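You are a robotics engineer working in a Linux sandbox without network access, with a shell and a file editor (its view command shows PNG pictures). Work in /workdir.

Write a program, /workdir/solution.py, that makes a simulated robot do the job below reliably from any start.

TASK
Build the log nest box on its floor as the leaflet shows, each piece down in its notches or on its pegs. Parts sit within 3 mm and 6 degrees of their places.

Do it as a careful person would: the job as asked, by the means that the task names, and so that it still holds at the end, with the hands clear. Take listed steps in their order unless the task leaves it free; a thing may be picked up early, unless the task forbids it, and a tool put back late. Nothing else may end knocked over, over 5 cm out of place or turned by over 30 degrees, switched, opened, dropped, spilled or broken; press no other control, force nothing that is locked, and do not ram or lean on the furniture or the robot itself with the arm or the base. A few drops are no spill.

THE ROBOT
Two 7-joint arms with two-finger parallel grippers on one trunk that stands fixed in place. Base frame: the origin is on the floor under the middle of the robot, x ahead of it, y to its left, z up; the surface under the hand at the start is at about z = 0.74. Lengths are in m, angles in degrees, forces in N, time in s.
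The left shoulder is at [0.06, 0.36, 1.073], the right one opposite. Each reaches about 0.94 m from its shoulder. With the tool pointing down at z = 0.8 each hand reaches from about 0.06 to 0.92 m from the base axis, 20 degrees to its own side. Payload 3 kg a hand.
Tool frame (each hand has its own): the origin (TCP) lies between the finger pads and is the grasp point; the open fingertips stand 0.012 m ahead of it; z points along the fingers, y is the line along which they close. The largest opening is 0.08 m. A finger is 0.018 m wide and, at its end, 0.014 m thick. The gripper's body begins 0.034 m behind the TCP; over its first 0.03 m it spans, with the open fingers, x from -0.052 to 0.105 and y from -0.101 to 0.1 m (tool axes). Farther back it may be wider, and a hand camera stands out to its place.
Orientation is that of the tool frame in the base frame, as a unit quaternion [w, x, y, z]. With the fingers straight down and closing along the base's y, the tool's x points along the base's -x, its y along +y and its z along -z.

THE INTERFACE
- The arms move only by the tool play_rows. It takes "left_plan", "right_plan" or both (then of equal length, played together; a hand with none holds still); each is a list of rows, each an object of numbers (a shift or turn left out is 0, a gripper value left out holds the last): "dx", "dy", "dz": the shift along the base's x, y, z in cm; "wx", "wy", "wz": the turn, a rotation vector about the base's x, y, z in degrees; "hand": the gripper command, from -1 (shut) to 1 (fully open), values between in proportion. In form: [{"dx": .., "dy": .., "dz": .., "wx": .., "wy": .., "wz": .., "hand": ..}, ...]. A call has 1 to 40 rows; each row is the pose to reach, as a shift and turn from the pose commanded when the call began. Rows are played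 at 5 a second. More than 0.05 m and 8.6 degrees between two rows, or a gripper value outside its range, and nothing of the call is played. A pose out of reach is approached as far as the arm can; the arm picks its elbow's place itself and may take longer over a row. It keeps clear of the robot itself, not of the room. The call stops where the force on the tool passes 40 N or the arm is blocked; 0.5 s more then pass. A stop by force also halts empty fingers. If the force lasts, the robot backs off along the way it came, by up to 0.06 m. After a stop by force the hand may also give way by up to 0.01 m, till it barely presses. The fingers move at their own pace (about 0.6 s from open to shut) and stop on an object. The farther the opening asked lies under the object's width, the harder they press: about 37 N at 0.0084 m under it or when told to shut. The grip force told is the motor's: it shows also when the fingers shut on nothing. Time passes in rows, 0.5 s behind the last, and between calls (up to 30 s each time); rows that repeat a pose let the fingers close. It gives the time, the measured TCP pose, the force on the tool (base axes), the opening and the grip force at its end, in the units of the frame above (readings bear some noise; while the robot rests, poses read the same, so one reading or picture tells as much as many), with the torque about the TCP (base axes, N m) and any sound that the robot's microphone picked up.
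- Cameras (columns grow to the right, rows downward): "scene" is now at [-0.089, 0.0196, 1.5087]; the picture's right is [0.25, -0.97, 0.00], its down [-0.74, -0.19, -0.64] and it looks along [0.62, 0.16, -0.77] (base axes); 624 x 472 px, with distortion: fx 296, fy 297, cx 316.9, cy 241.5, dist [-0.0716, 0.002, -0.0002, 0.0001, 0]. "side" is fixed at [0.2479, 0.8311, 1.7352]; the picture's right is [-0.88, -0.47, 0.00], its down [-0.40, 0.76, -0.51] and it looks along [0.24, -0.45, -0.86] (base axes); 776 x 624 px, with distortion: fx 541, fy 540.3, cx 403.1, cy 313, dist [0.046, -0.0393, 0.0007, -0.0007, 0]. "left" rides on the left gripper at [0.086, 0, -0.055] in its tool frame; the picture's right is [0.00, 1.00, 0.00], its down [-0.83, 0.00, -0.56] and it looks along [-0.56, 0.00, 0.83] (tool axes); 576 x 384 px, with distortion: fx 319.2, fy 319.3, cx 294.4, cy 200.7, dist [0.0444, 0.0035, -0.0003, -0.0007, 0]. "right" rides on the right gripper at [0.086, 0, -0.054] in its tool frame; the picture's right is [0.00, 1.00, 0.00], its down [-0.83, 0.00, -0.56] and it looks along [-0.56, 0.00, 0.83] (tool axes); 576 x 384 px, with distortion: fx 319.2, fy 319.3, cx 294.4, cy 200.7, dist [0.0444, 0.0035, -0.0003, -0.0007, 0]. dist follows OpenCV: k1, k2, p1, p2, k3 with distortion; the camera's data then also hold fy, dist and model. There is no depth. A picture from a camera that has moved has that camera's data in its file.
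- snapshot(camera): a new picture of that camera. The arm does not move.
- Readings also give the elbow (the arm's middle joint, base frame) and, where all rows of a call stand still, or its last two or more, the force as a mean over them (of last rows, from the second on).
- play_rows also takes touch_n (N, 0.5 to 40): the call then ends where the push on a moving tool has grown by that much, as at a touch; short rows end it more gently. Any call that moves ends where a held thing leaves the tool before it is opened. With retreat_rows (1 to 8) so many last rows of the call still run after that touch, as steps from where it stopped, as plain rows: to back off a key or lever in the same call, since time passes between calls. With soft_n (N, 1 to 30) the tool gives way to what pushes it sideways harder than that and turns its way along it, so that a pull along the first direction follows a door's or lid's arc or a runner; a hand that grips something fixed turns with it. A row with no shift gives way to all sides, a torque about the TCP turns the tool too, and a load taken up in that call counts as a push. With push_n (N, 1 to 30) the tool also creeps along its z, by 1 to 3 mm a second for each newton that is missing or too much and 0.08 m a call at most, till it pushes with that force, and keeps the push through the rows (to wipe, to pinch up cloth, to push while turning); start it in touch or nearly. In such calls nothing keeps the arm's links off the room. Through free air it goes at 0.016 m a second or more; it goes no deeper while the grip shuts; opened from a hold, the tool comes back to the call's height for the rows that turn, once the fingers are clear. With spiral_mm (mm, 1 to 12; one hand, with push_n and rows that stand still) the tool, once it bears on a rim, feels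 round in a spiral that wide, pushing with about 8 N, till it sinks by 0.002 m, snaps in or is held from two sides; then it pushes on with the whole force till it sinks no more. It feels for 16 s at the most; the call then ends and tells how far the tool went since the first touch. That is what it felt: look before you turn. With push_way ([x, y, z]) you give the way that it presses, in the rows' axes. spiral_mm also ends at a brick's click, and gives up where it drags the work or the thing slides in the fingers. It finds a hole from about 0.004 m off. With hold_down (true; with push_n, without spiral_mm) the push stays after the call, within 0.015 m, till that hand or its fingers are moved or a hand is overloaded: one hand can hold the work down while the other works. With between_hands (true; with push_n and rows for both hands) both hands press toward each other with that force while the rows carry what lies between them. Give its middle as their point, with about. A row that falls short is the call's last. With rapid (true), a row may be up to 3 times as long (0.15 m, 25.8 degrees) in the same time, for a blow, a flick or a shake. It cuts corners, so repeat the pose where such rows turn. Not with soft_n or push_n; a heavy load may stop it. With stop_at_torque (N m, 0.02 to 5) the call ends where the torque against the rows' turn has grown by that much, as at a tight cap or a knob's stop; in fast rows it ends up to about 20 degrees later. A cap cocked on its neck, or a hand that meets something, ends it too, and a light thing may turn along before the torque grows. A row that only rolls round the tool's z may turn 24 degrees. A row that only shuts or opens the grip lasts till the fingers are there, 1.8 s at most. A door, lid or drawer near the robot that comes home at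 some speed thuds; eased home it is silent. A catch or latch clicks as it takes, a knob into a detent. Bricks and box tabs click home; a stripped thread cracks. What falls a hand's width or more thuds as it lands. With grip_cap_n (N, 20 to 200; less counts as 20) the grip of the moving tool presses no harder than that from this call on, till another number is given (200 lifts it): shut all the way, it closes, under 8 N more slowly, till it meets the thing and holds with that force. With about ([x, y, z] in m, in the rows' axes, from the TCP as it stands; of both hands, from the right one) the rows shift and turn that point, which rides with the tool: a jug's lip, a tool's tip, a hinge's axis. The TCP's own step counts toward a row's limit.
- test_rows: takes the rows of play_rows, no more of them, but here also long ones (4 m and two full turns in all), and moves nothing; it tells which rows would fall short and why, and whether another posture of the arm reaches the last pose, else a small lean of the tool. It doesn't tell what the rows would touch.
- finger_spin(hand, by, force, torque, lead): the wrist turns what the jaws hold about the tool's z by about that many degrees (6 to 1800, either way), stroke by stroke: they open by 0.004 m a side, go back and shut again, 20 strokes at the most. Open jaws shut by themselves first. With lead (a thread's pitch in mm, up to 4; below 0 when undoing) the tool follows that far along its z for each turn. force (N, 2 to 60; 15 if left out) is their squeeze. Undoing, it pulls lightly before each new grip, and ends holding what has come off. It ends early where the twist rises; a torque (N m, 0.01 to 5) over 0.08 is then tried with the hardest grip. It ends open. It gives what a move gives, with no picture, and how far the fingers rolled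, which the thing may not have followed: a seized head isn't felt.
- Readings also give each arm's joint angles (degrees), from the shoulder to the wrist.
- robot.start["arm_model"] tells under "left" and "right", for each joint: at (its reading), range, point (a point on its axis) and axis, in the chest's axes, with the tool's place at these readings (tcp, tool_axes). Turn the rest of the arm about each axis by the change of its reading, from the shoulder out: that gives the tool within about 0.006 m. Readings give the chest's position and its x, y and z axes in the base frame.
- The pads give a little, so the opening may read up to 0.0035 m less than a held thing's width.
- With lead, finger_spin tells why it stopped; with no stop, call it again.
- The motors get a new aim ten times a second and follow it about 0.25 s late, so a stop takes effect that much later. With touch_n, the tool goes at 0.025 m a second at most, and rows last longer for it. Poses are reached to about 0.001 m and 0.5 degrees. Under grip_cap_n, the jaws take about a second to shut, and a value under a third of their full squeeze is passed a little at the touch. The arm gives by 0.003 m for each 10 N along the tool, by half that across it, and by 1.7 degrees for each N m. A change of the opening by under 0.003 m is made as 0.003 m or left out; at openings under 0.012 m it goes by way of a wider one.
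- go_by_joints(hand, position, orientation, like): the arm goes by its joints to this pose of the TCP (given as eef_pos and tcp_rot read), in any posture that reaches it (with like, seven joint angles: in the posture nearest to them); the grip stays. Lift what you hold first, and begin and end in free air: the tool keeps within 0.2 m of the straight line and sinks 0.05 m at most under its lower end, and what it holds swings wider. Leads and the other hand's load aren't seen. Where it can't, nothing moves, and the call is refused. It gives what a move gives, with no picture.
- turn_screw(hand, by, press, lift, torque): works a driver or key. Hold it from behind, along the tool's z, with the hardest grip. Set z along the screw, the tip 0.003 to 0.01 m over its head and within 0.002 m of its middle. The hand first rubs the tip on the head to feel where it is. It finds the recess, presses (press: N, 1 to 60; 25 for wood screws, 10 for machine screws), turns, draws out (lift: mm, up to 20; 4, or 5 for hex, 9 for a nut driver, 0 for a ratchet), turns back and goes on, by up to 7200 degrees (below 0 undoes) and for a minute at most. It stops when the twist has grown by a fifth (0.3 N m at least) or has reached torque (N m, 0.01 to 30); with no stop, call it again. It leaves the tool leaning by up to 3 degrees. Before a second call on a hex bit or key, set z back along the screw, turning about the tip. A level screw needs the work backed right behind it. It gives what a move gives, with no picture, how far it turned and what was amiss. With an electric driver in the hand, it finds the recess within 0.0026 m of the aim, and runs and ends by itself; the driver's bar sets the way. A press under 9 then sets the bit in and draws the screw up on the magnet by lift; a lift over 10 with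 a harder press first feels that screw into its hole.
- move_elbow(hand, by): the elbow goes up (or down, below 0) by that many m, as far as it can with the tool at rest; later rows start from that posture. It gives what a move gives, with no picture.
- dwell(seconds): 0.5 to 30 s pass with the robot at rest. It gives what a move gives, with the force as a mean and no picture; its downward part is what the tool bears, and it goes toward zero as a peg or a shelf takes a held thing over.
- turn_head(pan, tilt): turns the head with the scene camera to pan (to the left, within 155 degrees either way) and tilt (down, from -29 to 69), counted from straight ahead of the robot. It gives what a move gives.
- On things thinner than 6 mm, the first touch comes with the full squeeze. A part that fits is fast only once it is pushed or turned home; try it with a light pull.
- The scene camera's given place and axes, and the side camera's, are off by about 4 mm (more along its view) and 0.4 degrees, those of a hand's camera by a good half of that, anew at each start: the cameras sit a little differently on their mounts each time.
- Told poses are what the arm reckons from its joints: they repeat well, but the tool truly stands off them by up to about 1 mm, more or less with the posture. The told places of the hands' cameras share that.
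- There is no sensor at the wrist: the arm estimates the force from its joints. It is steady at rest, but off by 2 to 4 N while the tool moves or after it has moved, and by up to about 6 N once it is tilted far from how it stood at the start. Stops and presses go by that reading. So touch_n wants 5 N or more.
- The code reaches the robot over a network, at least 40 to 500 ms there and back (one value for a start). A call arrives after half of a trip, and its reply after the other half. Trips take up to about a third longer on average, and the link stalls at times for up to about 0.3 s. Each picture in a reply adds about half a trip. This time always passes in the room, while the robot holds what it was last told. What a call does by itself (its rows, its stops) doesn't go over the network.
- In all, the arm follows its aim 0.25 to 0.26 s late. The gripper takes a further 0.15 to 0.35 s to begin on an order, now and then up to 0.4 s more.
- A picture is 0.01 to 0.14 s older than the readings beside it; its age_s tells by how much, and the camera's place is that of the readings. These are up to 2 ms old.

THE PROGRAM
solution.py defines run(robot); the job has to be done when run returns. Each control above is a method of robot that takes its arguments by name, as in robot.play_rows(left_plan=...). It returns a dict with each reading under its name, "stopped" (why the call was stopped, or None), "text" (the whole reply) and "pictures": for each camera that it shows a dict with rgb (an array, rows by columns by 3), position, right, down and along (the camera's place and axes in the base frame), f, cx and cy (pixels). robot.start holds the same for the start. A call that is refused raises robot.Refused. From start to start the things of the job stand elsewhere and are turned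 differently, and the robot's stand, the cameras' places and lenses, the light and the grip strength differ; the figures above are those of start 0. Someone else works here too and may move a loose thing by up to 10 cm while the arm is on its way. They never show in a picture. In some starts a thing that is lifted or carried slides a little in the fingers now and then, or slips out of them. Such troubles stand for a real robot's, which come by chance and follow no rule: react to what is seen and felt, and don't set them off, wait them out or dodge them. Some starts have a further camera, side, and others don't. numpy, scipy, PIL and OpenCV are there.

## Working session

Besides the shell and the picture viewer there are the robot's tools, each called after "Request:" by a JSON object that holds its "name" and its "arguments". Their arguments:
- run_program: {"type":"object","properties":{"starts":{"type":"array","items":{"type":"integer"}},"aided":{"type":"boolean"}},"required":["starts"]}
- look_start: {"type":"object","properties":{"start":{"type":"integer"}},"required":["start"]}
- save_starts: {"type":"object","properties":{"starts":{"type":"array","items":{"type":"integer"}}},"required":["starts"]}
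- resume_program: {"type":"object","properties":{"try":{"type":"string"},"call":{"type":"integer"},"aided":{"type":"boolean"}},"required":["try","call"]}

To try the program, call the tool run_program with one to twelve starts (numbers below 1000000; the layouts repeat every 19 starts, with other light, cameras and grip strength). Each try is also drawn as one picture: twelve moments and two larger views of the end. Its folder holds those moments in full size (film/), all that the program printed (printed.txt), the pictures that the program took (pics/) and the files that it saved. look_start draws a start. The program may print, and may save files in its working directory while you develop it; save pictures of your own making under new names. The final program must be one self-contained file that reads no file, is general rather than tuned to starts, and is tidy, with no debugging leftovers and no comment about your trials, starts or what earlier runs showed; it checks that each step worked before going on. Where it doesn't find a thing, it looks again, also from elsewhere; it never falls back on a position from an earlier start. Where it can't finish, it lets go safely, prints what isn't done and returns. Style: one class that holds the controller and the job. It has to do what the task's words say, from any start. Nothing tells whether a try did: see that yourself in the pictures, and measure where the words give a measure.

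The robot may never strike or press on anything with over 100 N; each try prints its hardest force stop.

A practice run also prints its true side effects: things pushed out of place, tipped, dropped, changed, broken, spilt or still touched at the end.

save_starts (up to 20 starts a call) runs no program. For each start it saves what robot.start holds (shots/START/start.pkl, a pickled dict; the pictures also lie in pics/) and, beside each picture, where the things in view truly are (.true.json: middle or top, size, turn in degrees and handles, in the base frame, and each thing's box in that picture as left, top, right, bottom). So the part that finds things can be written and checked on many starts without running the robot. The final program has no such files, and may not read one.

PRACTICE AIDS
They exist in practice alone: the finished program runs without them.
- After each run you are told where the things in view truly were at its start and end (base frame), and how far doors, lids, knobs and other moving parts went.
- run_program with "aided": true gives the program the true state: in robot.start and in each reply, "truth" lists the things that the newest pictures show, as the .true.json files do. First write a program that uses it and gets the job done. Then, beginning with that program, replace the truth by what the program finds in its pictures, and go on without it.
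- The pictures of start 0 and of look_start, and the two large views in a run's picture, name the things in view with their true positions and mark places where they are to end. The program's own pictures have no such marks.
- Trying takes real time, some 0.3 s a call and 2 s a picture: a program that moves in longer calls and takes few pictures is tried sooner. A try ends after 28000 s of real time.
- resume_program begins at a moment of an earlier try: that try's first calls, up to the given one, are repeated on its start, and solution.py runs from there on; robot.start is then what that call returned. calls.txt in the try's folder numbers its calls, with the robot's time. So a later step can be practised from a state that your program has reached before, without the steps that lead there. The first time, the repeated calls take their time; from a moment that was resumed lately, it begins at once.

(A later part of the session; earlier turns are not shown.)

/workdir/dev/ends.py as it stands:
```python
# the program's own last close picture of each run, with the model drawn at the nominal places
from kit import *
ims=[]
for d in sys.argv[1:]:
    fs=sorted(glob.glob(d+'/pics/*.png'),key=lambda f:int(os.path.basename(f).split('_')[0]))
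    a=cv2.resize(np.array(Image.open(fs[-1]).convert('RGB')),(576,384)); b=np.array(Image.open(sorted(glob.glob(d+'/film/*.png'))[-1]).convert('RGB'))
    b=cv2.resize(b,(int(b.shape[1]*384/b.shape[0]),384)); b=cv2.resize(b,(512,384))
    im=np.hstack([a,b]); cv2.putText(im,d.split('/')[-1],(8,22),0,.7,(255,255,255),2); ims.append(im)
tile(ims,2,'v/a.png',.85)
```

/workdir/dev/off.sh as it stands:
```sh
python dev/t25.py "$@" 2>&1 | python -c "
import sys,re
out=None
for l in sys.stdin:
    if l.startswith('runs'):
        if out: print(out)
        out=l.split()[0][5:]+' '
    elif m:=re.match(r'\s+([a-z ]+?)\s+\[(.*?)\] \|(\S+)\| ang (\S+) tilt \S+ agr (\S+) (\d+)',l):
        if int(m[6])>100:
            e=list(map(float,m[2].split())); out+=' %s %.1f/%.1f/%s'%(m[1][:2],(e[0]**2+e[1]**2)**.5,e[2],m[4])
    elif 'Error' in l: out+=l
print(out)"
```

Request:
{"name": "run_program", "arguments": {"starts": [147,148,153,154,155,156,157,158,159,160,161,162]}}

```text
start 147: the program ran to its end; ended at 1005 s after 442 calls; force stops 0; side effects: none; picture: runs/055_start147/film.png
truly, at the start (base frame, m): nest box floor middle [0.352, 0.156, 0.755], turned 77.0 degrees; long notched log middle [0.277, 0.41, 0.751], turned -97.0 degrees; long notched log middle [0.335, 0.387, 0.751], turned -85.0 degrees; short notched log middle [0.281, -0.104, 0.751], turned 79.0 degrees; short notched log middle [0.335, -0.065, 0.751], turned -90.0 degrees; long notched log middle [0.385, 0.385, 0.751], turned -90.0 degrees; long notched log middle [0.435, 0.385, 0.751], turned -90.0 degrees; short notched log middle [0.382, -0.061, 0.751], turned -88.0 degrees; short notched log middle [0.446, -0.092, 0.751], turned -89.0 degrees; long notched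 log middle [0.479, 0.393, 0.751], turned -91.0 degrees; long notched log middle [0.533, 0.374, 0.751], turned -87.0 degrees; short notched log middle [0.485, -0.065, 0.751], turned -90.0 degrees; short notched log middle [0.531, -0.074, 0.751], turned -93.0 degrees; long notched log middle [0.578, 0.42, 0.751], turned -92.0 degrees; long notched log middle [0.763, 0.439, 0.751], turned -37.0 degrees; holed gable middle [0.573, -0.227, 0.771], turned -100.0 degrees
truly, at the end (base frame, m): nest box floor middle [0.352, 0.156, 0.755], turned 77.0 degrees; long notched log middle [0.306, 0.166, 0.838], turned -102.0 degrees; long notched log middle [0.305, 0.166, 0.771], turned -103.0 degrees; short notched log middle [0.338, 0.091, 0.782], turned 167.0 degrees; short notched log middle [0.338, 0.092, 0.804], turned -13.0 degrees; long notched log middle [0.399, 0.145, 0.771], turned -103.0 degrees; long notched log middle [0.399, 0.146, 0.815], turned -102.0 degrees; short notched log middle [0.367, 0.22, 0.782], turned -13.0 degrees; short notched log middle [0.366, 0.221, 0.827], turned -12.0 degrees; long notched log middle [0.306, 0.167, 0.815], turned 78.0 degrees; long notched log middle [0.306, 0.167, 0.793], turned 77.0 degrees; short notched log middle [0.338, 0.092, 0.827], turned -12.0 degrees; short notched log middle [0.367, 0.221, 0.804], turned 167.0 degrees; long notched log middle [0.399, 0.146, 0.793], turned -103.0 degrees; long notched log middle [0.399, 0.146, 0.838], turned -102.0 degrees; holed gable middle [0.367, 0.22, 0.869], turned -102.0 degrees
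[44] Piece 1: the right hand met something.
[442] The nest box is built.
built 20 real 1227

start 148: the program ran to its end; ended at 1024 s after 458 calls; force stops 0; side effects: none; picture: runs/055_start148/film.png
truly, at the start (base frame, m): nest box floor middle [0.506, 0.141, 0.755], turned 162.0 degrees; long notched log middle [0.373, 0.386, 0.751], turned -91.0 degrees; long notched log middle [0.428, 0.386, 0.751], turned -93.0 degrees; short notched log middle [0.381, -0.075, 0.751], turned -85.0 degrees; short notched log middle [0.438, -0.075, 0.751], turned -88.0 degrees; long notched log middle [0.482, 0.366, 0.751], turned -87.0 degrees; long notched log middle [0.542, 0.388, 0.751], turned -91.0 degrees; short notched log middle [0.485, -0.065, 0.751], turned -90.0 degrees; short notched log middle [0.549, -0.077, 0.751], turned -90.0 degrees; long notched log middle [0.589, 0.41, 0.751], turned -90.0 degrees; long notched log middle [0.633, 0.398, 0.751], turned -89.0 degrees; short notched log middle [0.661, -0.32, 0.751], turned 76.0 degrees; short notched log middle [0.624, -0.074, 0.751], turned -112.0 degrees; long notched log middle [0.677, 0.365, 0.751], turned -87.0 degrees; long notched log middle [0.844, 0.347, 0.751], turned -165.0 degrees; holed gable middle [0.458, -0.222, 0.771], turned -108.0 degrees
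truly, at the end (base frame, m): nest box floor middle [0.506, 0.141, 0.755], turned 162.0 degrees; long notched log middle [0.491, 0.096, 0.793], turned -18.0 degrees; long notched log middle [0.491, 0.096, 0.771], turned -18.0 degrees; short notched log middle [0.443, 0.162, 0.782], turned -108.0 degrees; short notched log middle [0.569, 0.121, 0.827], turned -108.0 degrees; long notched log middle [0.521, 0.187, 0.771], turned 162.0 degrees; long notched log middle [0.521, 0.187, 0.793], turned 162.0 degrees; short notched log middle [0.443, 0.162, 0.804], turned -108.0 degrees; short notched log middle [0.569, 0.121, 0.782], turned -108.0 degrees; long notched log middle [0.521, 0.187, 0.838], turned 162.0 degrees; long notched log middle [0.491, 0.096, 0.815], turned 162.0 degrees; short notched log middle [0.569, 0.121, 0.804], turned 72.0 degrees; short notched log middle [0.443, 0.162, 0.827], turned -108.0 degrees; long notched log middle [0.521, 0.187, 0.815], turned 162.0 degrees; long notched log middle [0.491, 0.096, 0.838], turned 162.0 degrees; holed gable middle [0.443, 0.162, 0.869], turned -18.0 degrees
[89] Piece 4: the right hand met something.
[334] Piece 16: a ridge is no longer where it was.
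[458] The nest box is built.
built 20 real 1006

start 153: the program ran to its end; ended at 980 s after 440 calls; force stops 0; side effects: none; picture: runs/055_start153/film.png
truly, at the start (base frame, m): nest box floor middle [0.532, 0.249, 0.755], turned -4.0 degrees; long notched log middle [0.432, 0.498, 0.751], turned -94.0 degrees; long notched log middle [0.485, 0.485, 0.751], turned -90.0 degrees; short notched log middle [0.432, 0.02, 0.751], turned -85.0 degrees; short notched log middle [0.485, 0.021, 0.751], turned -85.0 degrees; long notched log middle [0.534, 0.482, 0.751], turned -87.0 degrees; long notched log middle [0.585, 0.485, 0.751], turned -90.0 degrees; short notched log middle [0.535, 0.049, 0.751], turned -89.0 degrees; short notched log middle [0.592, 0.04, 0.751], turned -91.0 degrees; long notched log middle [0.628, 0.529, 0.751], turned -89.0 degrees; long notched log middle [0.687, 0.453, 0.751], turned -91.0 degrees; short notched log middle [0.635, 0.035, 0.751], turned -90.0 degrees; short notched log middle [0.69, 0.004, 0.751], turned -81.0 degrees; long notched log middle [0.768, 0.474, 0.751], turned 82.0 degrees; long notched log middle [0.786, 0.631, 0.751], turned -168.0 degrees; holed gable middle [0.63, -0.245, 0.771], turned -129.0 degrees
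truly, at the end (base frame, m): nest box floor middle [0.532, 0.249, 0.755], turned -4.0 degrees; long notched log middle [0.529, 0.201, 0.793], turned 176.0 degrees; long notched log middle [0.536, 0.297, 0.815], turned 176.0 degrees; short notched log middle [0.598, 0.244, 0.804], turned -94.0 degrees; short notched log middle [0.467, 0.253, 0.782], turned -94.0 degrees; long notched log middle [0.529, 0.201, 0.815], turned -4.0 degrees; long notched log middle [0.535, 0.297, 0.838], turned 176.0 degrees; short notched log middle [0.598, 0.244, 0.782], turned -94.0 degrees; short notched log middle [0.466, 0.254, 0.827], turned -94.0 degrees; long notched log middle [0.529, 0.201, 0.838], turned -4.0 degrees; long notched log middle [0.536, 0.297, 0.771], turned 176.0 degrees; short notched log middle [0.598, 0.245, 0.827], turned -94.0 degrees; short notched log middle [0.466, 0.254, 0.804], turned -94.0 degrees; long notched log middle [0.529, 0.201, 0.771], turned -4.0 degrees; long notched log middle [0.536, 0.297, 0.793], turned 176.0 degrees; holed gable middle [0.466, 0.254, 0.869], turned -4.0 degrees
[263] Piece 14: the long log left the fingers.
[440] The nest box is built.
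built 20 real 955

start 154: the program ran to its end; ended at 1157 s after 471 calls; force stops 0; side effects: none; picture: runs/055_start154/film.png
truly, at the start (base frame, m): nest box floor middle [0.573, 0.088, 0.755], turned -6.0 degrees; long notched log middle [0.425, 0.402, 0.751], turned -94.0 degrees; long notched log middle [0.484, 0.337, 0.751], turned -94.0 degrees; short notched log middle [0.48, -0.073, 0.751], turned -12.0 degrees; short notched log middle [0.414, 0.09, 0.751], turned 94.0 degrees; long notched log middle [0.539, 0.344, 0.751], turned -89.0 degrees; long notched log middle [0.585, 0.335, 0.751], turned -90.0 degrees; short notched log middle [0.709, -0.126, 0.751], turned -112.0 degrees; short notched log middle [0.592, -0.144, 0.751], turned -89.0 degrees; long notched log middle [0.636, 0.301, 0.751], turned -93.0 degrees; long notched log middle [0.687, 0.334, 0.751], turned -87.0 degrees; short notched log middle [0.635, -0.115, 0.751], turned -90.0 degrees; short notched log middle [0.844, -0.183, 0.751], turned 118.0 degrees; long notched log middle [0.741, 0.343, 0.751], turned -87.0 degrees; long notched log middle [0.804, 0.32, 0.751], turned -89.0 degrees; holed gable middle [0.55, -0.283, 0.771], turned -85.0 degrees
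truly, at the end (base frame, m): nest box floor middle [0.573, 0.088, 0.755], turned -6.0 degrees; long notched log middle [0.568, 0.04, 0.771], turned 174.0 degrees; long notched log middle [0.578, 0.136, 0.771], turned 174.0 degrees; short notched log middle [0.508, 0.095, 0.782], turned 84.0 degrees; short notched log middle [0.639, 0.081, 0.782], turned 84.0 degrees; long notched log middle [0.568, 0.04, 0.815], turned -6.0 degrees; long notched log middle [0.579, 0.135, 0.838], turned -6.0 degrees; short notched log middle [0.639, 0.081, 0.804], turned -96.0 degrees; short notched log middle [0.639, 0.081, 0.827], turned -96.0 degrees; long notched log middle [0.578, 0.135, 0.793], turned -6.0 degrees; long notched log middle [0.568, 0.04, 0.793], turned -6.0 degrees; short notched log middle [0.507, 0.095, 0.804], turned -96.0 degrees; short notched log middle [0.508, 0.095, 0.827], turned -96.0 degrees; long notched log middle [0.578, 0.136, 0.815], turned -6.0 degrees; long notched log middle [0.568, 0.04, 0.838], turned -6.0 degrees; holed gable middle [0.639, 0.081, 0.869], turned -6.0 degrees
[252] Piece 12: the right fingers did not close on their part.
[471] The nest box is built.
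built 20 real 1035

start 155: the program ran to its end; ended at 990 s after 432 calls; force stops 0; side effects: none; picture: runs/055_start155/film.png
truly, at the start (base frame, m): nest box floor middle [0.585, 0.262, 0.755], turned 175.0 degrees; long notched log middle [0.414, 0.359, 0.751], turned 81.0 degrees; long notched log middle [0.473, 0.512, 0.751], turned -91.0 degrees; short notched log middle [0.421, 0.118, 0.751], turned -89.0 degrees; short notched log middle [0.479, 0.024, 0.751], turned -89.0 degrees; long notched log middle [0.517, 0.468, 0.751], turned -88.0 degrees; long notched log middle [0.584, 0.49, 0.751], turned -95.0 degrees; short notched log middle [0.531, 0.043, 0.751], turned -95.0 degrees; short notched log middle [0.585, 0.072, 0.751], turned -89.0 degrees; long notched log middle [0.64, 0.47, 0.751], turned -89.0 degrees; long notched log middle [0.685, 0.485, 0.751], turned -90.0 degrees; short notched log middle [0.663, 0.039, 0.751], turned -71.0 degrees; short notched log middle [0.798, -0.004, 0.751], turned -96.0 degrees; long notched log middle [0.759, 0.425, 0.751], turned -106.0 degrees; long notched log middle [0.62, 0.637, 0.751], turned 163.0 degrees; holed gable middle [0.451, -0.18, 0.771], turned -158.0 degrees
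truly, at the end (base frame, m): nest box floor middle [0.585, 0.262, 0.755], turned 175.0 degrees; long notched log middle [0.589, 0.31, 0.771], turned -5.0 degrees; long notched log middle [0.582, 0.214, 0.815], turned 176.0 degrees; short notched log middle [0.651, 0.257, 0.782], turned -95.0 degrees; short notched log middle [0.52, 0.267, 0.804], turned -94.0 degrees; long notched log middle [0.589, 0.31, 0.815], turned -4.0 degrees; long notched log middle [0.582, 0.214, 0.771], turned 175.0 degrees; short notched log middle [0.652, 0.257, 0.804], turned -94.0 degrees; short notched log middle [0.52, 0.267, 0.782], turned -95.0 degrees; long notched log middle [0.589, 0.31, 0.838], turned -4.0 degrees; long notched log middle [0.581, 0.214, 0.838], turned 176.0 degrees; short notched log middle [0.651, 0.257, 0.827], turned -94.0 degrees; short notched log middle [0.519, 0.267, 0.827], turned -94.0 degrees; long notched log middle [0.589, 0.31, 0.793], turned 176.0 degrees; long notched log middle [0.582, 0.214, 0.793], turned 176.0 degrees; holed gable middle [0.651, 0.256, 0.869], turned 175.0 degrees
[88] Piece 4: the left hand met something.
[432] The nest box is built.
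built 20 real 973

start 156: the program ran to its end; ended at 907 s after 426 calls; force stops 0; side effects: none; picture: runs/055_start156/film.png
truly, at the start (base frame, m): nest box floor middle [0.431, 0.179, 0.755], turned -173.0 degrees; long notched log middle [0.331, 0.463, 0.751], turned -88.0 degrees; long notched log middle [0.413, 0.445, 0.751], turned -86.0 degrees; short notched log middle [0.341, -0.038, 0.751], turned -88.0 degrees; short notched log middle [0.395, -0.045, 0.751], turned -91.0 degrees; long notched log middle [0.402, 0.306, 0.751], turned 1.0 degrees; long notched log middle [0.49, 0.451, 0.751], turned -94.0 degrees; short notched log middle [0.441, -0.03, 0.751], turned -91.0 degrees; short notched log middle [0.485, -0.015, 0.751], turned -90.0 degrees; long notched log middle [0.543, 0.43, 0.751], turned -91.0 degrees; long notched log middle [0.585, 0.435, 0.751], turned -90.0 degrees; short notched log middle [0.533, -0.024, 0.751], turned -94.0 degrees; short notched log middle [0.61, 0.02, 0.751], turned -104.0 degrees; long notched log middle [0.635, 0.435, 0.751], turned -90.0 degrees; long notched log middle [0.763, 0.546, 0.751], turned 149.0 degrees; holed gable middle [0.428, -0.264, 0.771], turned 60.0 degrees
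truly, at the end (base frame, m): nest box floor middle [0.431, 0.179, 0.755], turned -173.0 degrees; long notched log middle [0.425, 0.226, 0.838], turned -173.0 degrees; long notched log middle [0.425, 0.227, 0.771], turned -173.0 degrees; short notched log middle [0.497, 0.187, 0.782], turned -83.0 degrees; short notched log middle [0.496, 0.187, 0.827], turned -83.0 degrees; long notched log middle [0.437, 0.132, 0.771], turned 7.0 degrees; long notched log middle [0.425, 0.227, 0.793], turned -173.0 degrees; short notched log middle [0.365, 0.171, 0.827], turned -83.0 degrees; short notched log middle [0.497, 0.187, 0.804], turned -83.0 degrees; long notched log middle [0.437, 0.131, 0.838], turned -173.0 degrees; long notched log middle [0.425, 0.227, 0.815], turned -173.0 degrees; short notched log middle [0.366, 0.17, 0.804], turned -83.0 degrees; short notched log middle [0.366, 0.171, 0.782], turned -83.0 degrees; long notched log middle [0.437, 0.131, 0.815], turned -173.0 degrees; long notched log middle [0.437, 0.131, 0.793], turned -173.0 degrees; holed gable middle [0.497, 0.187, 0.869], turned -173.0 degrees
[108] Piece 5: the long log left the fingers.
[426] The nest box is built.
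built 20 real 915

start 157: the program ran to its end; ended at 912 s after 401 calls; force stops 0; side effects: none; picture: runs/055_start157/film.png
truly, at the start (base frame, m): nest box floor middle [0.54, 0.119, 0.755], turned 169.0 degrees; long notched log middle [0.418, 0.331, 0.751], turned -88.0 degrees; long notched log middle [0.485, 0.335, 0.751], turned -90.0 degrees; short notched log middle [0.441, -0.156, 0.751], turned -92.0 degrees; short notched log middle [0.493, -0.118, 0.751], turned -87.0 degrees; long notched log middle [0.535, 0.335, 0.751], turned -90.0 degrees; long notched log middle [0.585, 0.335, 0.751], turned -90.0 degrees; short notched log middle [0.544, -0.124, 0.751], turned -89.0 degrees; short notched log middle [0.6, -0.129, 0.751], turned 78.0 degrees; long notched log middle [0.635, 0.335, 0.751], turned -90.0 degrees; long notched log middle [0.674, 0.434, 0.751], turned 90.0 degrees; short notched log middle [0.732, -0.076, 0.751], turned 8.0 degrees; short notched log middle [0.802, -0.214, 0.751], turned 84.0 degrees; long notched log middle [0.734, 0.328, 0.751], turned -88.0 degrees; long notched log middle [0.903, 0.352, 0.751], turned 90.0 degrees; holed gable middle [0.436, -0.328, 0.771], turned -17.0 degrees
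truly, at the end (base frame, m): nest box floor middle [0.54, 0.119, 0.755], turned 169.0 degrees; long notched log middle [0.549, 0.166, 0.771], turned -11.0 degrees; long notched log middle [0.531, 0.072, 0.771], turned -11.0 degrees; short notched log middle [0.605, 0.106, 0.827], turned -101.0 degrees; short notched log middle [0.605, 0.106, 0.804], turned -101.0 degrees; long notched log middle [0.549, 0.166, 0.793], turned -11.0 degrees; long notched log middle [0.531, 0.071, 0.793], turned -11.0 degrees; short notched log middle [0.476, 0.131, 0.804], turned -101.0 degrees; short notched log middle [0.476, 0.131, 0.782], turned 79.0 degrees; long notched log middle [0.549, 0.166, 0.815], turned 169.0 degrees; long notched log middle [0.532, 0.071, 0.815], turned 169.0 degrees; short notched log middle [0.605, 0.106, 0.782], turned 79.0 degrees; short notched log middle [0.475, 0.131, 0.827], turned 79.0 degrees; long notched log middle [0.549, 0.166, 0.838], turned -11.0 degrees; long notched log middle [0.531, 0.072, 0.838], turned 169.0 degrees; holed gable middle [0.475, 0.131, 0.869], turned -11.0 degrees
[401] The nest box is built.
built 20 real 870

start 158: the program ran to its end; ended at 955 s after 439 calls; force stops 0; side effects: none; picture: runs/055_start158/film.png
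truly, at the start (base frame, m): nest box floor middle [0.531, 0.176, 0.755], turned -175.0 degrees; long notched log middle [0.423, 0.381, 0.751], turned -83.0 degrees; long notched log middle [0.483, 0.388, 0.751], turned -85.0 degrees; short notched log middle [0.481, -0.032, 0.751], turned -82.0 degrees; short notched log middle [0.51, -0.327, 0.751], turned -21.0 degrees; long notched log middle [0.531, 0.4, 0.751], turned -90.0 degrees; long notched log middle [0.591, 0.395, 0.751], turned -91.0 degrees; short notched log middle [0.539, -0.043, 0.751], turned -94.0 degrees; short notched log middle [0.593, -0.055, 0.751], turned -93.0 degrees; long notched log middle [0.635, 0.385, 0.751], turned -90.0 degrees; long notched log middle [0.686, 0.364, 0.751], turned 95.0 degrees; short notched log middle [0.641, -0.026, 0.751], turned -88.0 degrees; short notched log middle [0.689, -0.063, 0.751], turned -93.0 degrees; long notched log middle [0.635, 0.535, 0.751], turned -179.0 degrees; long notched log middle [0.798, 0.39, 0.751], turned 58.0 degrees; holed gable middle [0.596, -0.171, 0.771], turned -89.0 degrees
truly, at the end (base frame, m): nest box floor middle [0.531, 0.176, 0.755], turned -175.0 degrees; long notched log middle [0.536, 0.128, 0.771], turned 5.0 degrees; long notched log middle [0.527, 0.223, 0.793], turned 5.0 degrees; short notched log middle [0.466, 0.169, 0.782], turned -85.0 degrees; short notched log middle [0.597, 0.182, 0.827], turned -85.0 degrees; long notched log middle [0.536, 0.128, 0.815], turned -175.0 degrees; long notched log middle [0.527, 0.224, 0.838], turned 5.0 degrees; short notched log middle [0.597, 0.181, 0.782], turned -85.0 degrees; short notched log middle [0.466, 0.17, 0.804], turned -85.0 degrees; long notched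 log middle [0.536, 0.128, 0.838], turned -175.0 degrees; long notched log middle [0.527, 0.224, 0.815], turned 5.0 degrees; short notched log middle [0.597, 0.182, 0.804], turned -85.0 degrees; short notched log middle [0.466, 0.17, 0.827], turned -85.0 degrees; long notched log middle [0.527, 0.223, 0.771], turned -175.0 degrees; long notched log middle [0.536, 0.128, 0.793], turned 5.0 degrees; holed gable middle [0.597, 0.181, 0.869], turned -175.0 degrees
[190] Piece 9: the left fingers did not close on their part.
[439] The nest box is built.
built 20 real 959

start 159: the program ran to its end; ended at 899 s after 404 calls; force stops 0; side effects: none; picture: runs/055_start159/film.png
truly, at the start (base frame, m): nest box floor middle [0.404, 0.238, 0.755], turned 91.0 degrees; long notched log middle [0.262, 0.513, 0.751], turned -91.0 degrees; long notched log middle [0.321, 0.486, 0.751], turned -91.0 degrees; short notched log middle [0.263, 0.102, 0.751], turned 102.0 degrees; short notched log middle [0.318, 0.022, 0.751], turned -91.0 degrees; long notched log middle [0.368, 0.477, 0.751], turned -92.0 degrees; long notched log middle [0.436, 0.498, 0.751], turned -91.0 degrees; short notched log middle [0.395, -0.267, 0.751], turned 3.0 degrees; short notched log middle [0.41, 0.023, 0.751], turned -63.0 degrees; long notched log middle [0.483, 0.507, 0.751], turned -86.0 degrees; long notched log middle [0.531, 0.424, 0.751], turned -91.0 degrees; short notched log middle [0.485, 0.035, 0.751], turned -90.0 degrees; short notched log middle [0.535, 0.035, 0.751], turned -90.0 degrees; long notched log middle [0.591, 0.466, 0.751], turned -78.0 degrees; long notched log middle [0.682, 0.452, 0.751], turned 84.0 degrees; holed gable middle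 [0.66, -0.174, 0.771], turned -91.0 degrees
truly, at the end (base frame, m): nest box floor middle [0.404, 0.238, 0.755], turned 91.0 degrees; long notched log middle [0.452, 0.239, 0.838], turned -89.0 degrees; long notched log middle [0.356, 0.238, 0.815], turned 91.0 degrees; short notched log middle [0.403, 0.305, 0.827], turned 0.0 degrees; short notched log middle [0.404, 0.173, 0.827], turned -179.0 degrees; long notched log middle [0.452, 0.239, 0.815], turned -89.0 degrees; long notched log middle [0.452, 0.239, 0.793], turned 91.0 degrees; short notched log middle [0.403, 0.304, 0.804], turned 1.0 degrees; short notched log middle [0.405, 0.172, 0.782], turned 1.0 degrees; long notched log middle [0.356, 0.238, 0.793], turned 91.0 degrees; long notched log middle [0.452, 0.239, 0.771], turned 91.0 degrees; short notched log middle [0.403, 0.304, 0.782], turned 1.0 degrees; short notched log middle [0.404, 0.172, 0.804], turned 1.0 degrees; long notched log middle [0.356, 0.237, 0.771], turned -89.0 degrees; long notched log middle [0.356, 0.238, 0.838], turned -89.0 degrees; holed gable middle [0.403, 0.305, 0.869], turned -89.0 degrees
[404] The nest box is built.
built 20 real 899

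start 160: the program ran to its end; ended at 891 s after 417 calls; force stops 0; side effects: none; picture: runs/055_start160/film.png
truly, at the start (base frame, m): nest box floor middle [0.597, 0.281, 0.755], turned -174.0 degrees; long notched log middle [0.425, 0.551, 0.751], turned -81.0 degrees; long notched log middle [0.497, 0.534, 0.751], turned -90.0 degrees; short notched log middle [0.425, 0.168, 0.751], turned 79.0 degrees; short notched log middle [0.531, 0.073, 0.751], turned -77.0 degrees; long notched log middle [0.535, 0.535, 0.751], turned -90.0 degrees; long notched log middle [0.628, 0.496, 0.751], turned -88.0 degrees; short notched log middle [0.715, -0.156, 0.751], turned -29.0 degrees; short notched log middle [0.592, 0.077, 0.751], turned -90.0 degrees; long notched log middle [0.754, 0.706, 0.751], turned 84.0 degrees; long notched log middle [0.696, 0.55, 0.751], turned -85.0 degrees; short notched log middle [0.637, 0.067, 0.751], turned -88.0 degrees; short notched log middle [0.707, 0.088, 0.751], turned -83.0 degrees; long notched log middle [0.605, 0.706, 0.751], turned -9.0 degrees; long notched log middle [0.876, 0.629, 0.751], turned 98.0 degrees; holed gable middle [0.531, -0.073, 0.771], turned -61.0 degrees
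truly, at the end (base frame, m): nest box floor middle [0.597, 0.28, 0.755], turned -174.0 degrees; long notched log middle [0.592, 0.328, 0.793], turned -174.0 degrees; long notched log middle [0.592, 0.328, 0.815], turned -174.0 degrees; short notched log middle [0.531, 0.273, 0.782], turned 96.0 degrees; short notched log middle [0.663, 0.287, 0.782], turned -84.0 degrees; long notched log middle [0.602, 0.233, 0.838], turned -174.0 degrees; long notched log middle [0.602, 0.233, 0.771], turned -174.0 degrees; short notched log middle [0.663, 0.288, 0.827], turned -84.0 degrees; short notched log middle [0.531, 0.273, 0.827], turned -84.0 degrees; long notched log middle [0.602, 0.233, 0.815], turned 6.0 degrees; long notched log middle [0.602, 0.232, 0.793], turned -174.0 degrees; short notched log middle [0.662, 0.287, 0.804], turned -84.0 degrees; short notched log middle [0.531, 0.273, 0.804], turned -84.0 degrees; long notched log middle [0.592, 0.328, 0.771], turned 6.0 degrees; long notched log middle [0.592, 0.328, 0.838], turned 6.0 degrees; holed gable middle [0.662, 0.288, 0.869], turned -173.0 degrees
[417] The nest box is built.
built 20 real 881

start 161: the program ran to its end; ended at 971 s after 425 calls; force stops 0; side effects: none; picture: runs/055_start161/film.png
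truly, at the start (base frame, m): nest box floor middle [0.5, 0.134, 0.755], turned -169.0 degrees; long notched log middle [0.373, 0.39, 0.751], turned -84.0 degrees; long notched log middle [0.438, 0.349, 0.751], turned -95.0 degrees; short notched log middle [0.359, -0.166, 0.751], turned 101.0 degrees; short notched log middle [0.495, -0.216, 0.751], turned 175.0 degrees; long notched log middle [0.513, 0.394, 0.751], turned -102.0 degrees; long notched log middle [0.788, 0.367, 0.751], turned -86.0 degrees; short notched log middle [0.456, -0.059, 0.751], turned -62.0 degrees; short notched log middle [0.544, -0.062, 0.751], turned -88.0 degrees; long notched log middle [0.587, 0.381, 0.751], turned -94.0 degrees; long notched log middle [0.639, 0.389, 0.751], turned -91.0 degrees; short notched log middle [0.585, -0.065, 0.751], turned -90.0 degrees; short notched log middle [0.644, -0.067, 0.751], turned -101.0 degrees; long notched log middle [0.68, 0.371, 0.751], turned -89.0 degrees; long notched log middle [0.732, 0.401, 0.751], turned -93.0 degrees; holed gable middle [0.54, -0.269, 0.771], turned -92.0 degrees
truly, at the end (base frame, m): nest box floor middle [0.5, 0.134, 0.755], turned -169.0 degrees; long notched log middle [0.509, 0.087, 0.815], turned -169.0 degrees; long notched log middle [0.509, 0.087, 0.771], turned 11.0 degrees; short notched log middle [0.565, 0.146, 0.782], turned 100.0 degrees; short notched log middle [0.565, 0.146, 0.827], turned -79.0 degrees; long notched log middle [0.491, 0.181, 0.771], turned -169.0 degrees; long notched log middle [0.491, 0.181, 0.838], turned 11.0 degrees; short notched log middle [0.435, 0.122, 0.782], turned -80.0 degrees; short notched log middle [0.435, 0.122, 0.827], turned -79.0 degrees;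 long notched log middle [0.508, 0.087, 0.793], turned -169.0 degrees; long notched log middle [0.509, 0.087, 0.838], turned -169.0 degrees; short notched log middle [0.564, 0.146, 0.804], turned -79.0 degrees; short notched log middle [0.435, 0.122, 0.804], turned -79.0 degrees; long notched log middle [0.491, 0.181, 0.815], turned -169.0 degrees; long notched log middle [0.491, 0.181, 0.793], turned -169.0 degrees; holed gable middle [0.565, 0.146, 0.869], turned 11.0 degrees
[319] Piece 17: the ridge left the fingers.
[425] The nest box is built.
built 20 real 941

start 162: the program ran to its end; ended at 925 s after 399 calls; force stops 0; side effects: none; picture: runs/055_start162/film.png
truly, at the start (base frame, m): nest box floor middle [0.579, 0.116, 0.755], turned 177.0 degrees; long notched log middle [0.425, 0.164, 0.751], turned -85.0 degrees; long notched log middle [0.477, 0.32, 0.751], turned -86.0 degrees; short notched log middle [0.407, -0.132, 0.751], turned -90.0 degrees; short notched log middle [0.49, -0.13, 0.751], turned -85.0 degrees; long notched log middle [0.534, 0.323, 0.751], turned -85.0 degrees; long notched log middle [0.585, 0.335, 0.751], turned -90.0 degrees; short notched log middle [0.538, -0.069, 0.751], turned -91.0 degrees; short notched log middle [0.587, -0.099, 0.751], turned -90.0 degrees; long notched log middle [0.627, 0.372, 0.751], turned -89.0 degrees; long notched log middle [0.679, 0.364, 0.751], turned -96.0 degrees; short notched log middle [0.629, -0.129, 0.751], turned -91.0 degrees; short notched log middle [0.704, -0.152, 0.751], turned -92.0 degrees; long notched log middle [0.734, 0.304, 0.751], turned -88.0 degrees; long notched log middle [0.814, 0.353, 0.751], turned -104.0 degrees; holed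 gable middle [0.525, -0.361, 0.771], turned -169.0 degrees
truly, at the end (base frame, m): nest box floor middle [0.579, 0.116, 0.755], turned 177.0 degrees; long notched log middle [0.582, 0.164, 0.771], turned -3.0 degrees; long notched log middle [0.576, 0.068, 0.771], turned -3.0 degrees; short notched log middle [0.645, 0.112, 0.782], turned -93.0 degrees; short notched log middle [0.645, 0.112, 0.804], turned -93.0 degrees; long notched log middle [0.582, 0.164, 0.793], turned -3.0 degrees; long notched log middle [0.577, 0.068, 0.815], turned 177.0 degrees; short notched log middle [0.514, 0.12, 0.782], turned -93.0 degrees; short notched log middle [0.513, 0.12, 0.827], turned -93.0 degrees; long notched log middle [0.582, 0.164, 0.838], turned -3.0 degrees; long notched log middle [0.582, 0.163, 0.815], turned -3.0 degrees; short notched log middle [0.645, 0.112, 0.827], turned -93.0 degrees; short notched log middle [0.513, 0.12, 0.804], turned -93.0 degrees; long notched log middle [0.577, 0.068, 0.793], turned -3.0 degrees; long notched log middle [0.577, 0.068, 0.838], turned 177.0 degrees; holed gable middle [0.645, 0.113, 0.869], turned -3.0 degrees
[399] The nest box is built.
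built 20 real 898
```

```bash
cd /workdir; sh dev/off.sh runs/055_*; python dev/ends.py runs/055_*; grep -h "STOP" runs/055_*/log.txt | grep -v "changed by as much as was asked" | grep -v "it sank" | cut -c1-220 | head -20
```

```text
055_start147  ga 1.7/0.5/0.4 ga 1.6/0.0/0.5 ri 1.3/0.4/0.2 ro 1.8/0.7/0.2 ro 1.3/0.1/0.2 ch 0.7/-0.0/0.2
055_start148  ga 1.4/-2.0/0.5 ga 0.6/-1.3/1.0 ri 0.5/-0.0/0.7 ro 0.4/0.3/0.3 ro 0.9/0.1/0.3 ch 1.0/-0.5/0.2
055_start153  ga 0.6/-1.8/1.0 ga 0.4/-0.6/0.5 ri 0.4/0.1/0.3 ro 0.4/0.2/0.3 ro 0.7/-0.2/0.6 ch 1.0/-0.2/0.1
055_start154  ga 0.6/-1.8/0.7 ga 0.4/-1.8/0.7 ri 0.1/-0.1/0.8 ro 0.5/0.1/0.2 ro 0.3/0.2/0.2 ch 0.4/-0.6/0.4
055_start155  ga 0.6/-1.3/0.4 ga 0.7/-1.8/0.5 ri 0.4/-0.0/0.6 ro 0.2/0.3/0.2 ro 0.8/0.0/0.1 ch 0.5/-0.2/0.4
055_start156  ga 0.8/-1.8/0.8 ga 0.5/-1.3/0.5 ri 0.5/0.1/0.1 ro 1.1/0.4/0.1 ro 0.1/-0.3/0.7 ch 0.4/-0.6/0.4
055_start157  ga 1.0/-1.4/0.8 ga 0.7/-1.5/0.4 ri 0.5/0.3/0.5 ro 0.6/0.5/0.5 ro 0.8/0.7/0.3 ch 0.8/-0.0/0.3
055_start158  ga 0.6/-2.1/0.3 ga 0.8/-1.0/0.3 ri 0.4/-0.4/1.1 ro 0.9/-0.5/0.4 ro 0.2/-0.4/0.4 ch 0.2/-0.8/0.3
055_start159  ga 0.4/-2.0/1.5 ga 0.7/-1.3/0.4 ri 0.6/0.2/1.0 ro 0.9/0.2/0.5 ro 1.0/-0.3/0.5 ch 0.2/-0.4/0.3
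055_start160  ga 0.6/-2.4/1.4 ga 0.6/-1.0/0.7 ri 0.2/0.1/0.6 ro 0.4/0.5/0.3 ro 1.2/0.4/0.4 ch 0.2/-0.1/0.4
055_start161  ga 0.7/-0.8/0.6 ga 0.4/-1.1/0.1 ri 0.8/-0.3/1.0 ro 0.9/-0.4/0.3 ro 0.8/-0.6/0.2 ch 0.5/-0.6/0.3
055_start162  ga 0.1/-2.0/1.3 ga 0.3/-3.5/1.2 ri 0.1/0.0/1.5 ro 0.1/0.0/0.2 ro 0.7/-0.5/0.2 ch 0.4/-0.0/0.4
[263 593s] STOP left stopped in row 7 (left hand): the held thing left the tool; the commanded pose is now the measured one [0.6282, 0.509, 0.8362] [0.2, 1.0, 0.1] 0.0 {}
[108 240s] STOP left stopped in row 8 (left hand): the held thing left the tool; the commanded pose is now the measured one [0.7482, 0.5563, 0.8457] [0.5, 1.1, 0.3] 0.0 {}
[319 731s] STOP right stopped in row 8 (right hand): the held thing left the tool; the commanded pose is now the measured one [0.7507, -0.1074, 0.8464] [-2.6, 0.0, -0.1] 0.0 {}
```

View /workdir/v/a.png

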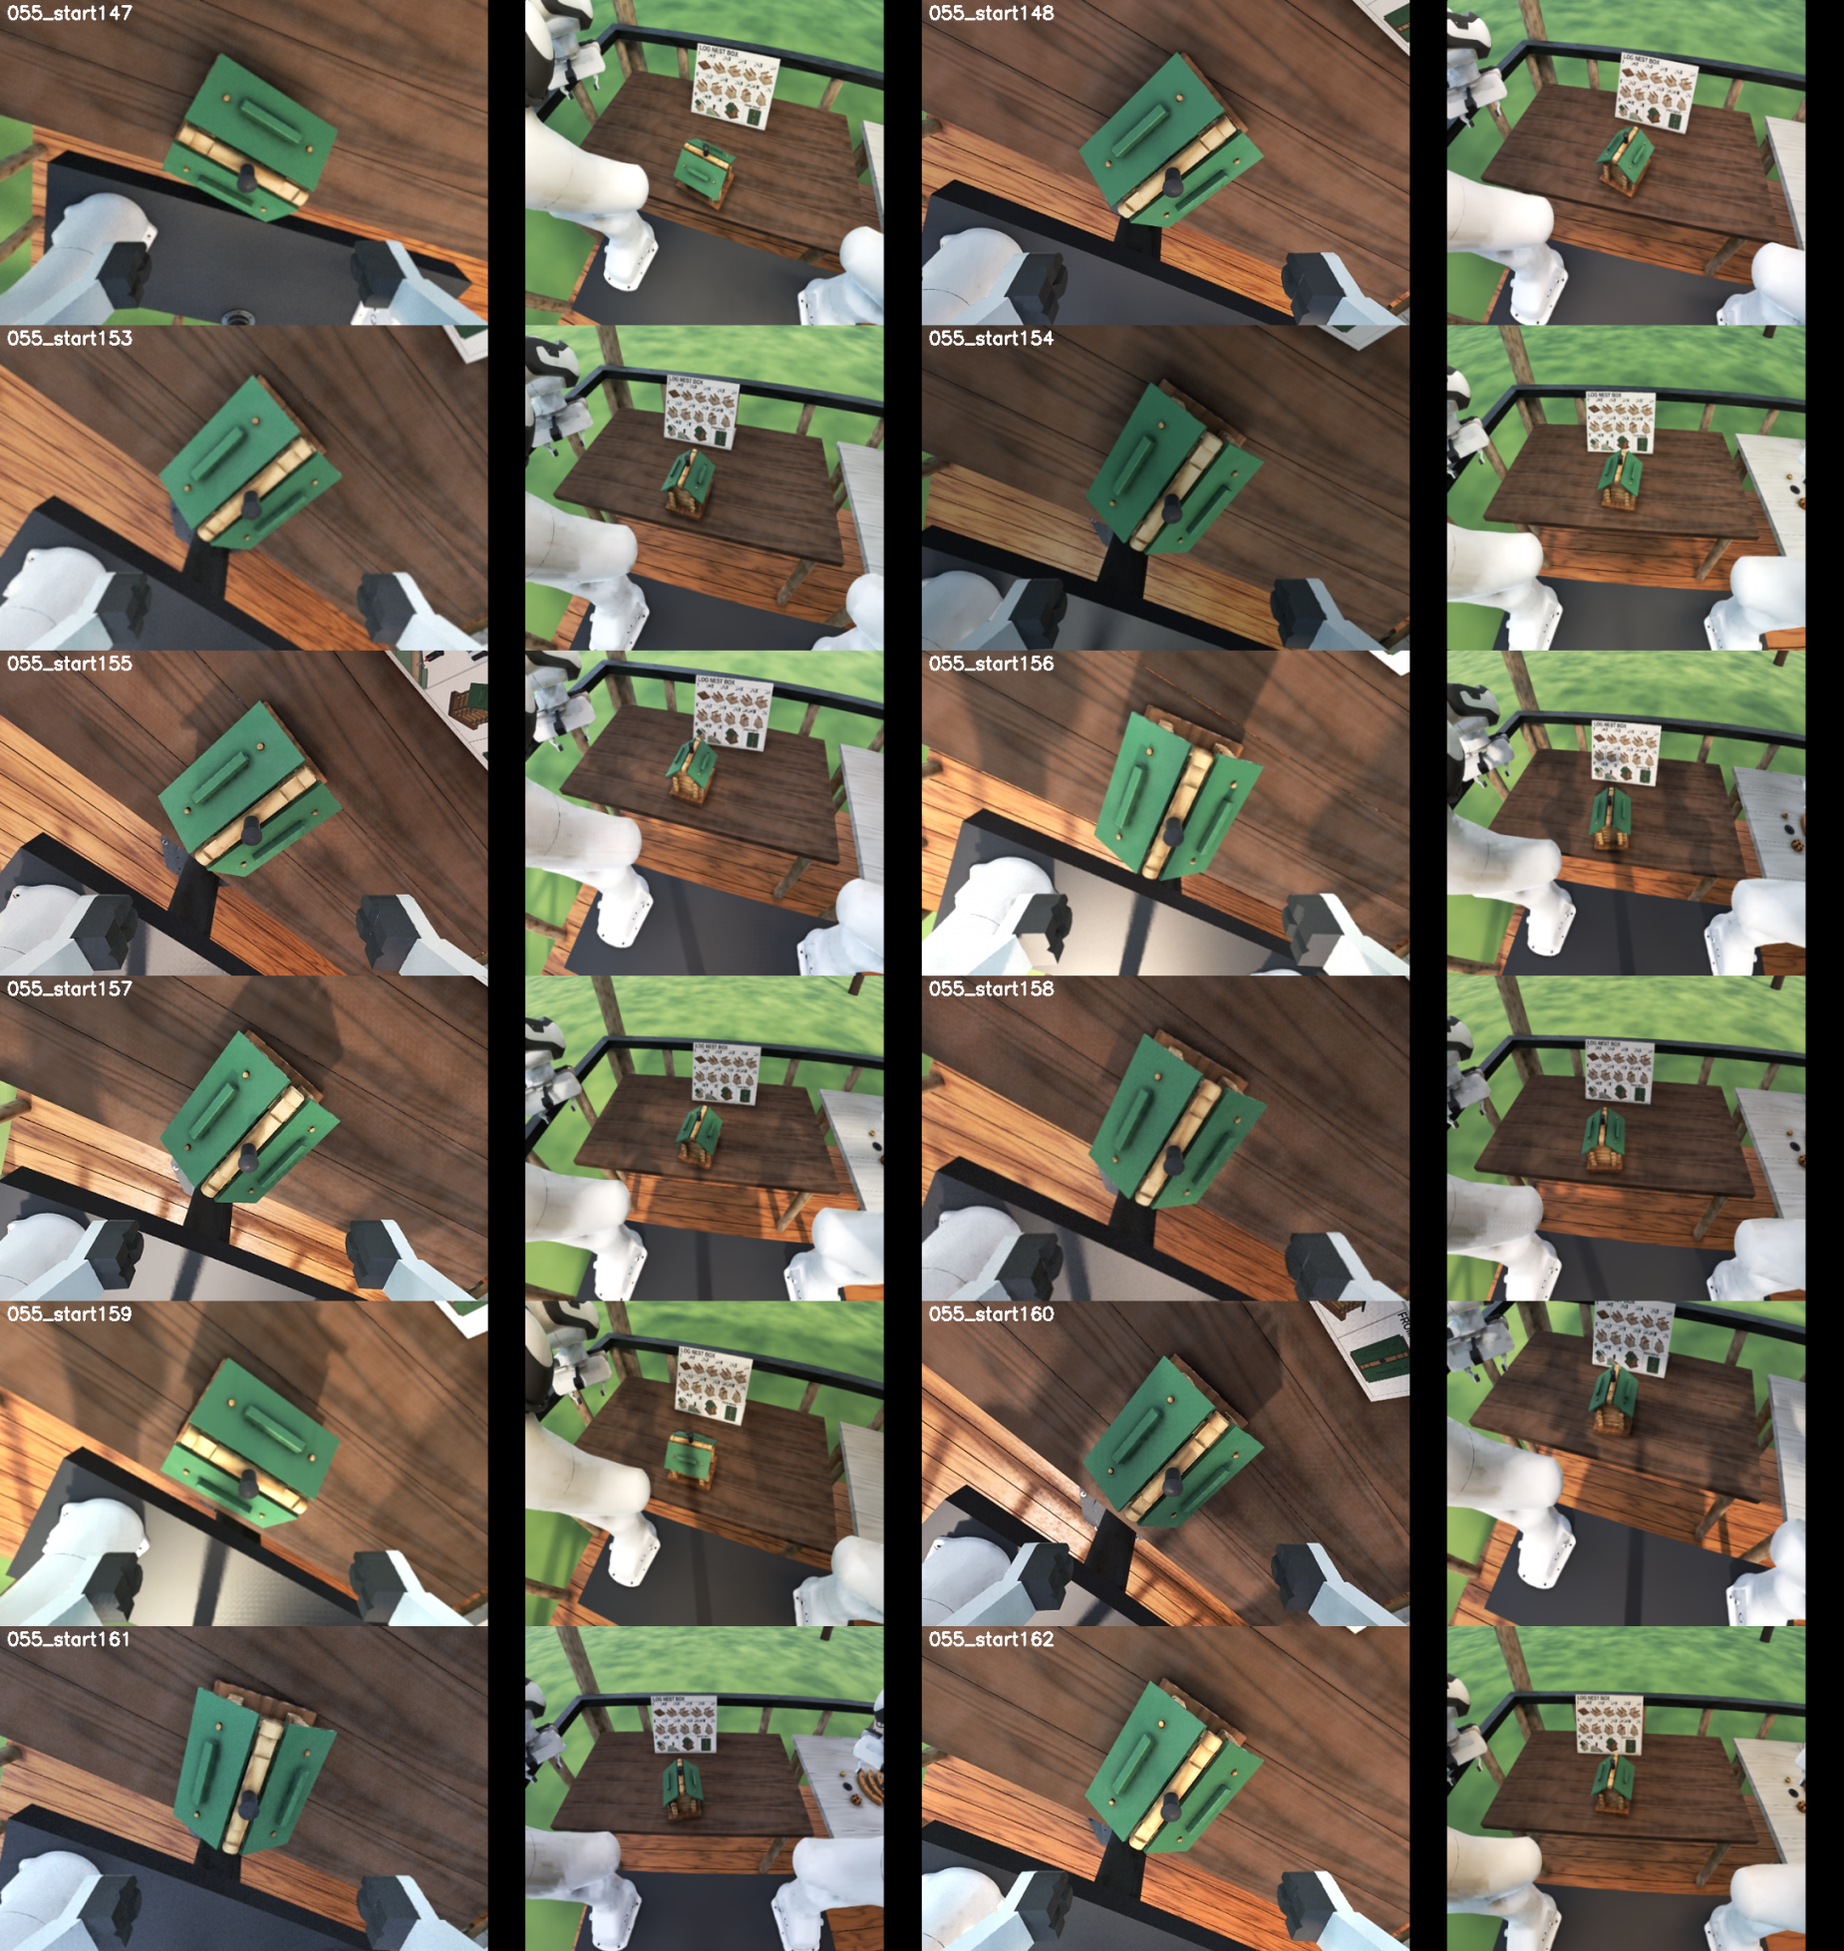

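```bash
cd /workdir; grep -l Traceback runs/0[345]*/log.txt 2>/dev/null | while read f; do echo "$f: $(grep -E '^[A-Za-z.]*(Error|error)' $f | tail -1)"; done | grep -v "KeyError: 'stop'" | tail; cat src/[a-y]_*.py > solution.py; wc -l solution.py; awk 'length>120' solution.py | wc -l; grep -n -E "open\(|pickle|DEV_|truth|imwrite|\.save\(|import os|import time|sleep" solution.py; grep -n "print(" solution.py; python - <<'E'
import ast,collections
src=open('/workdir/solution.py').read(); t=ast.parse(src)
names=collections.Counter(n.id for n in ast.walk(t) if isinstance(n,ast.Name) and isinstance(n.ctx,ast.Load))
attrs=collections.Counter(n.attr for n in ast.walk(t) if isinstance(n,ast.Attribute) and isinstance(n.ctx,ast.Load))
for n in ast.walk(t):
    if isinstance(n,ast.FunctionDef) and not names[n.name] and not attrs[n.name]: print('unused def',n.name)
    if isinstance(n,(ast.Import,ast.ImportFrom)):
        for a in n.names:
            if not names[a.asname or a.name]: print('unused import',a.name)
for n in t.body:
    if isinstance(n,ast.Assign):
        for q in ast.walk(n.targets[0]):
            if isinstance(q,ast.Name) and not names[q.id]: print('unused const',q.id)
print([n.name for n in t.body if isinstance(n,ast.ClassDef)])
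g={}; exec(compile(src,'s','exec'),g); print(len(g['STEPS']))
E
grep -n "#" solution.py | grep -v -- "-----"
```

```text
runs/033_start56/log.txt: 
1641 solution.py
0
1617:                print(f"Piece {max(count, 1)}: {trouble}.")
1633:                print(f"While clearing the hands: {trouble}.")
1635:        print(f"Not built in: {', '.join(left)}." if left else "The nest box is built.")
unused def run
unused def __init__
['NestBoxBuilder']
20
561:# kind: colour, and sections as (height, half length, half width, weight)
705:# kind: width, height of the grasp point, and its shifts towards the hand's camera to build and to fetch with (mm)
714:# kind: width, place along the part's upright (mm) and turn (degrees) of the grips for one that lies on its side
804:        # dragged straight sideways a log would roll, so it goes in a zigzag
829:# outward bearing, radius and lean of the hand for the overview; it also waits at the first
833:# height, lengthwise and crosswise shift (mm) from which a piece is lowered, one after the other till it goes down
835:# kind: between which heights (mm) over its place a piece that has stopped is pressed, with what turns (degrees) and how
1538:        # a roof goes onto its pegs a little uphill from where it comes to rest
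```

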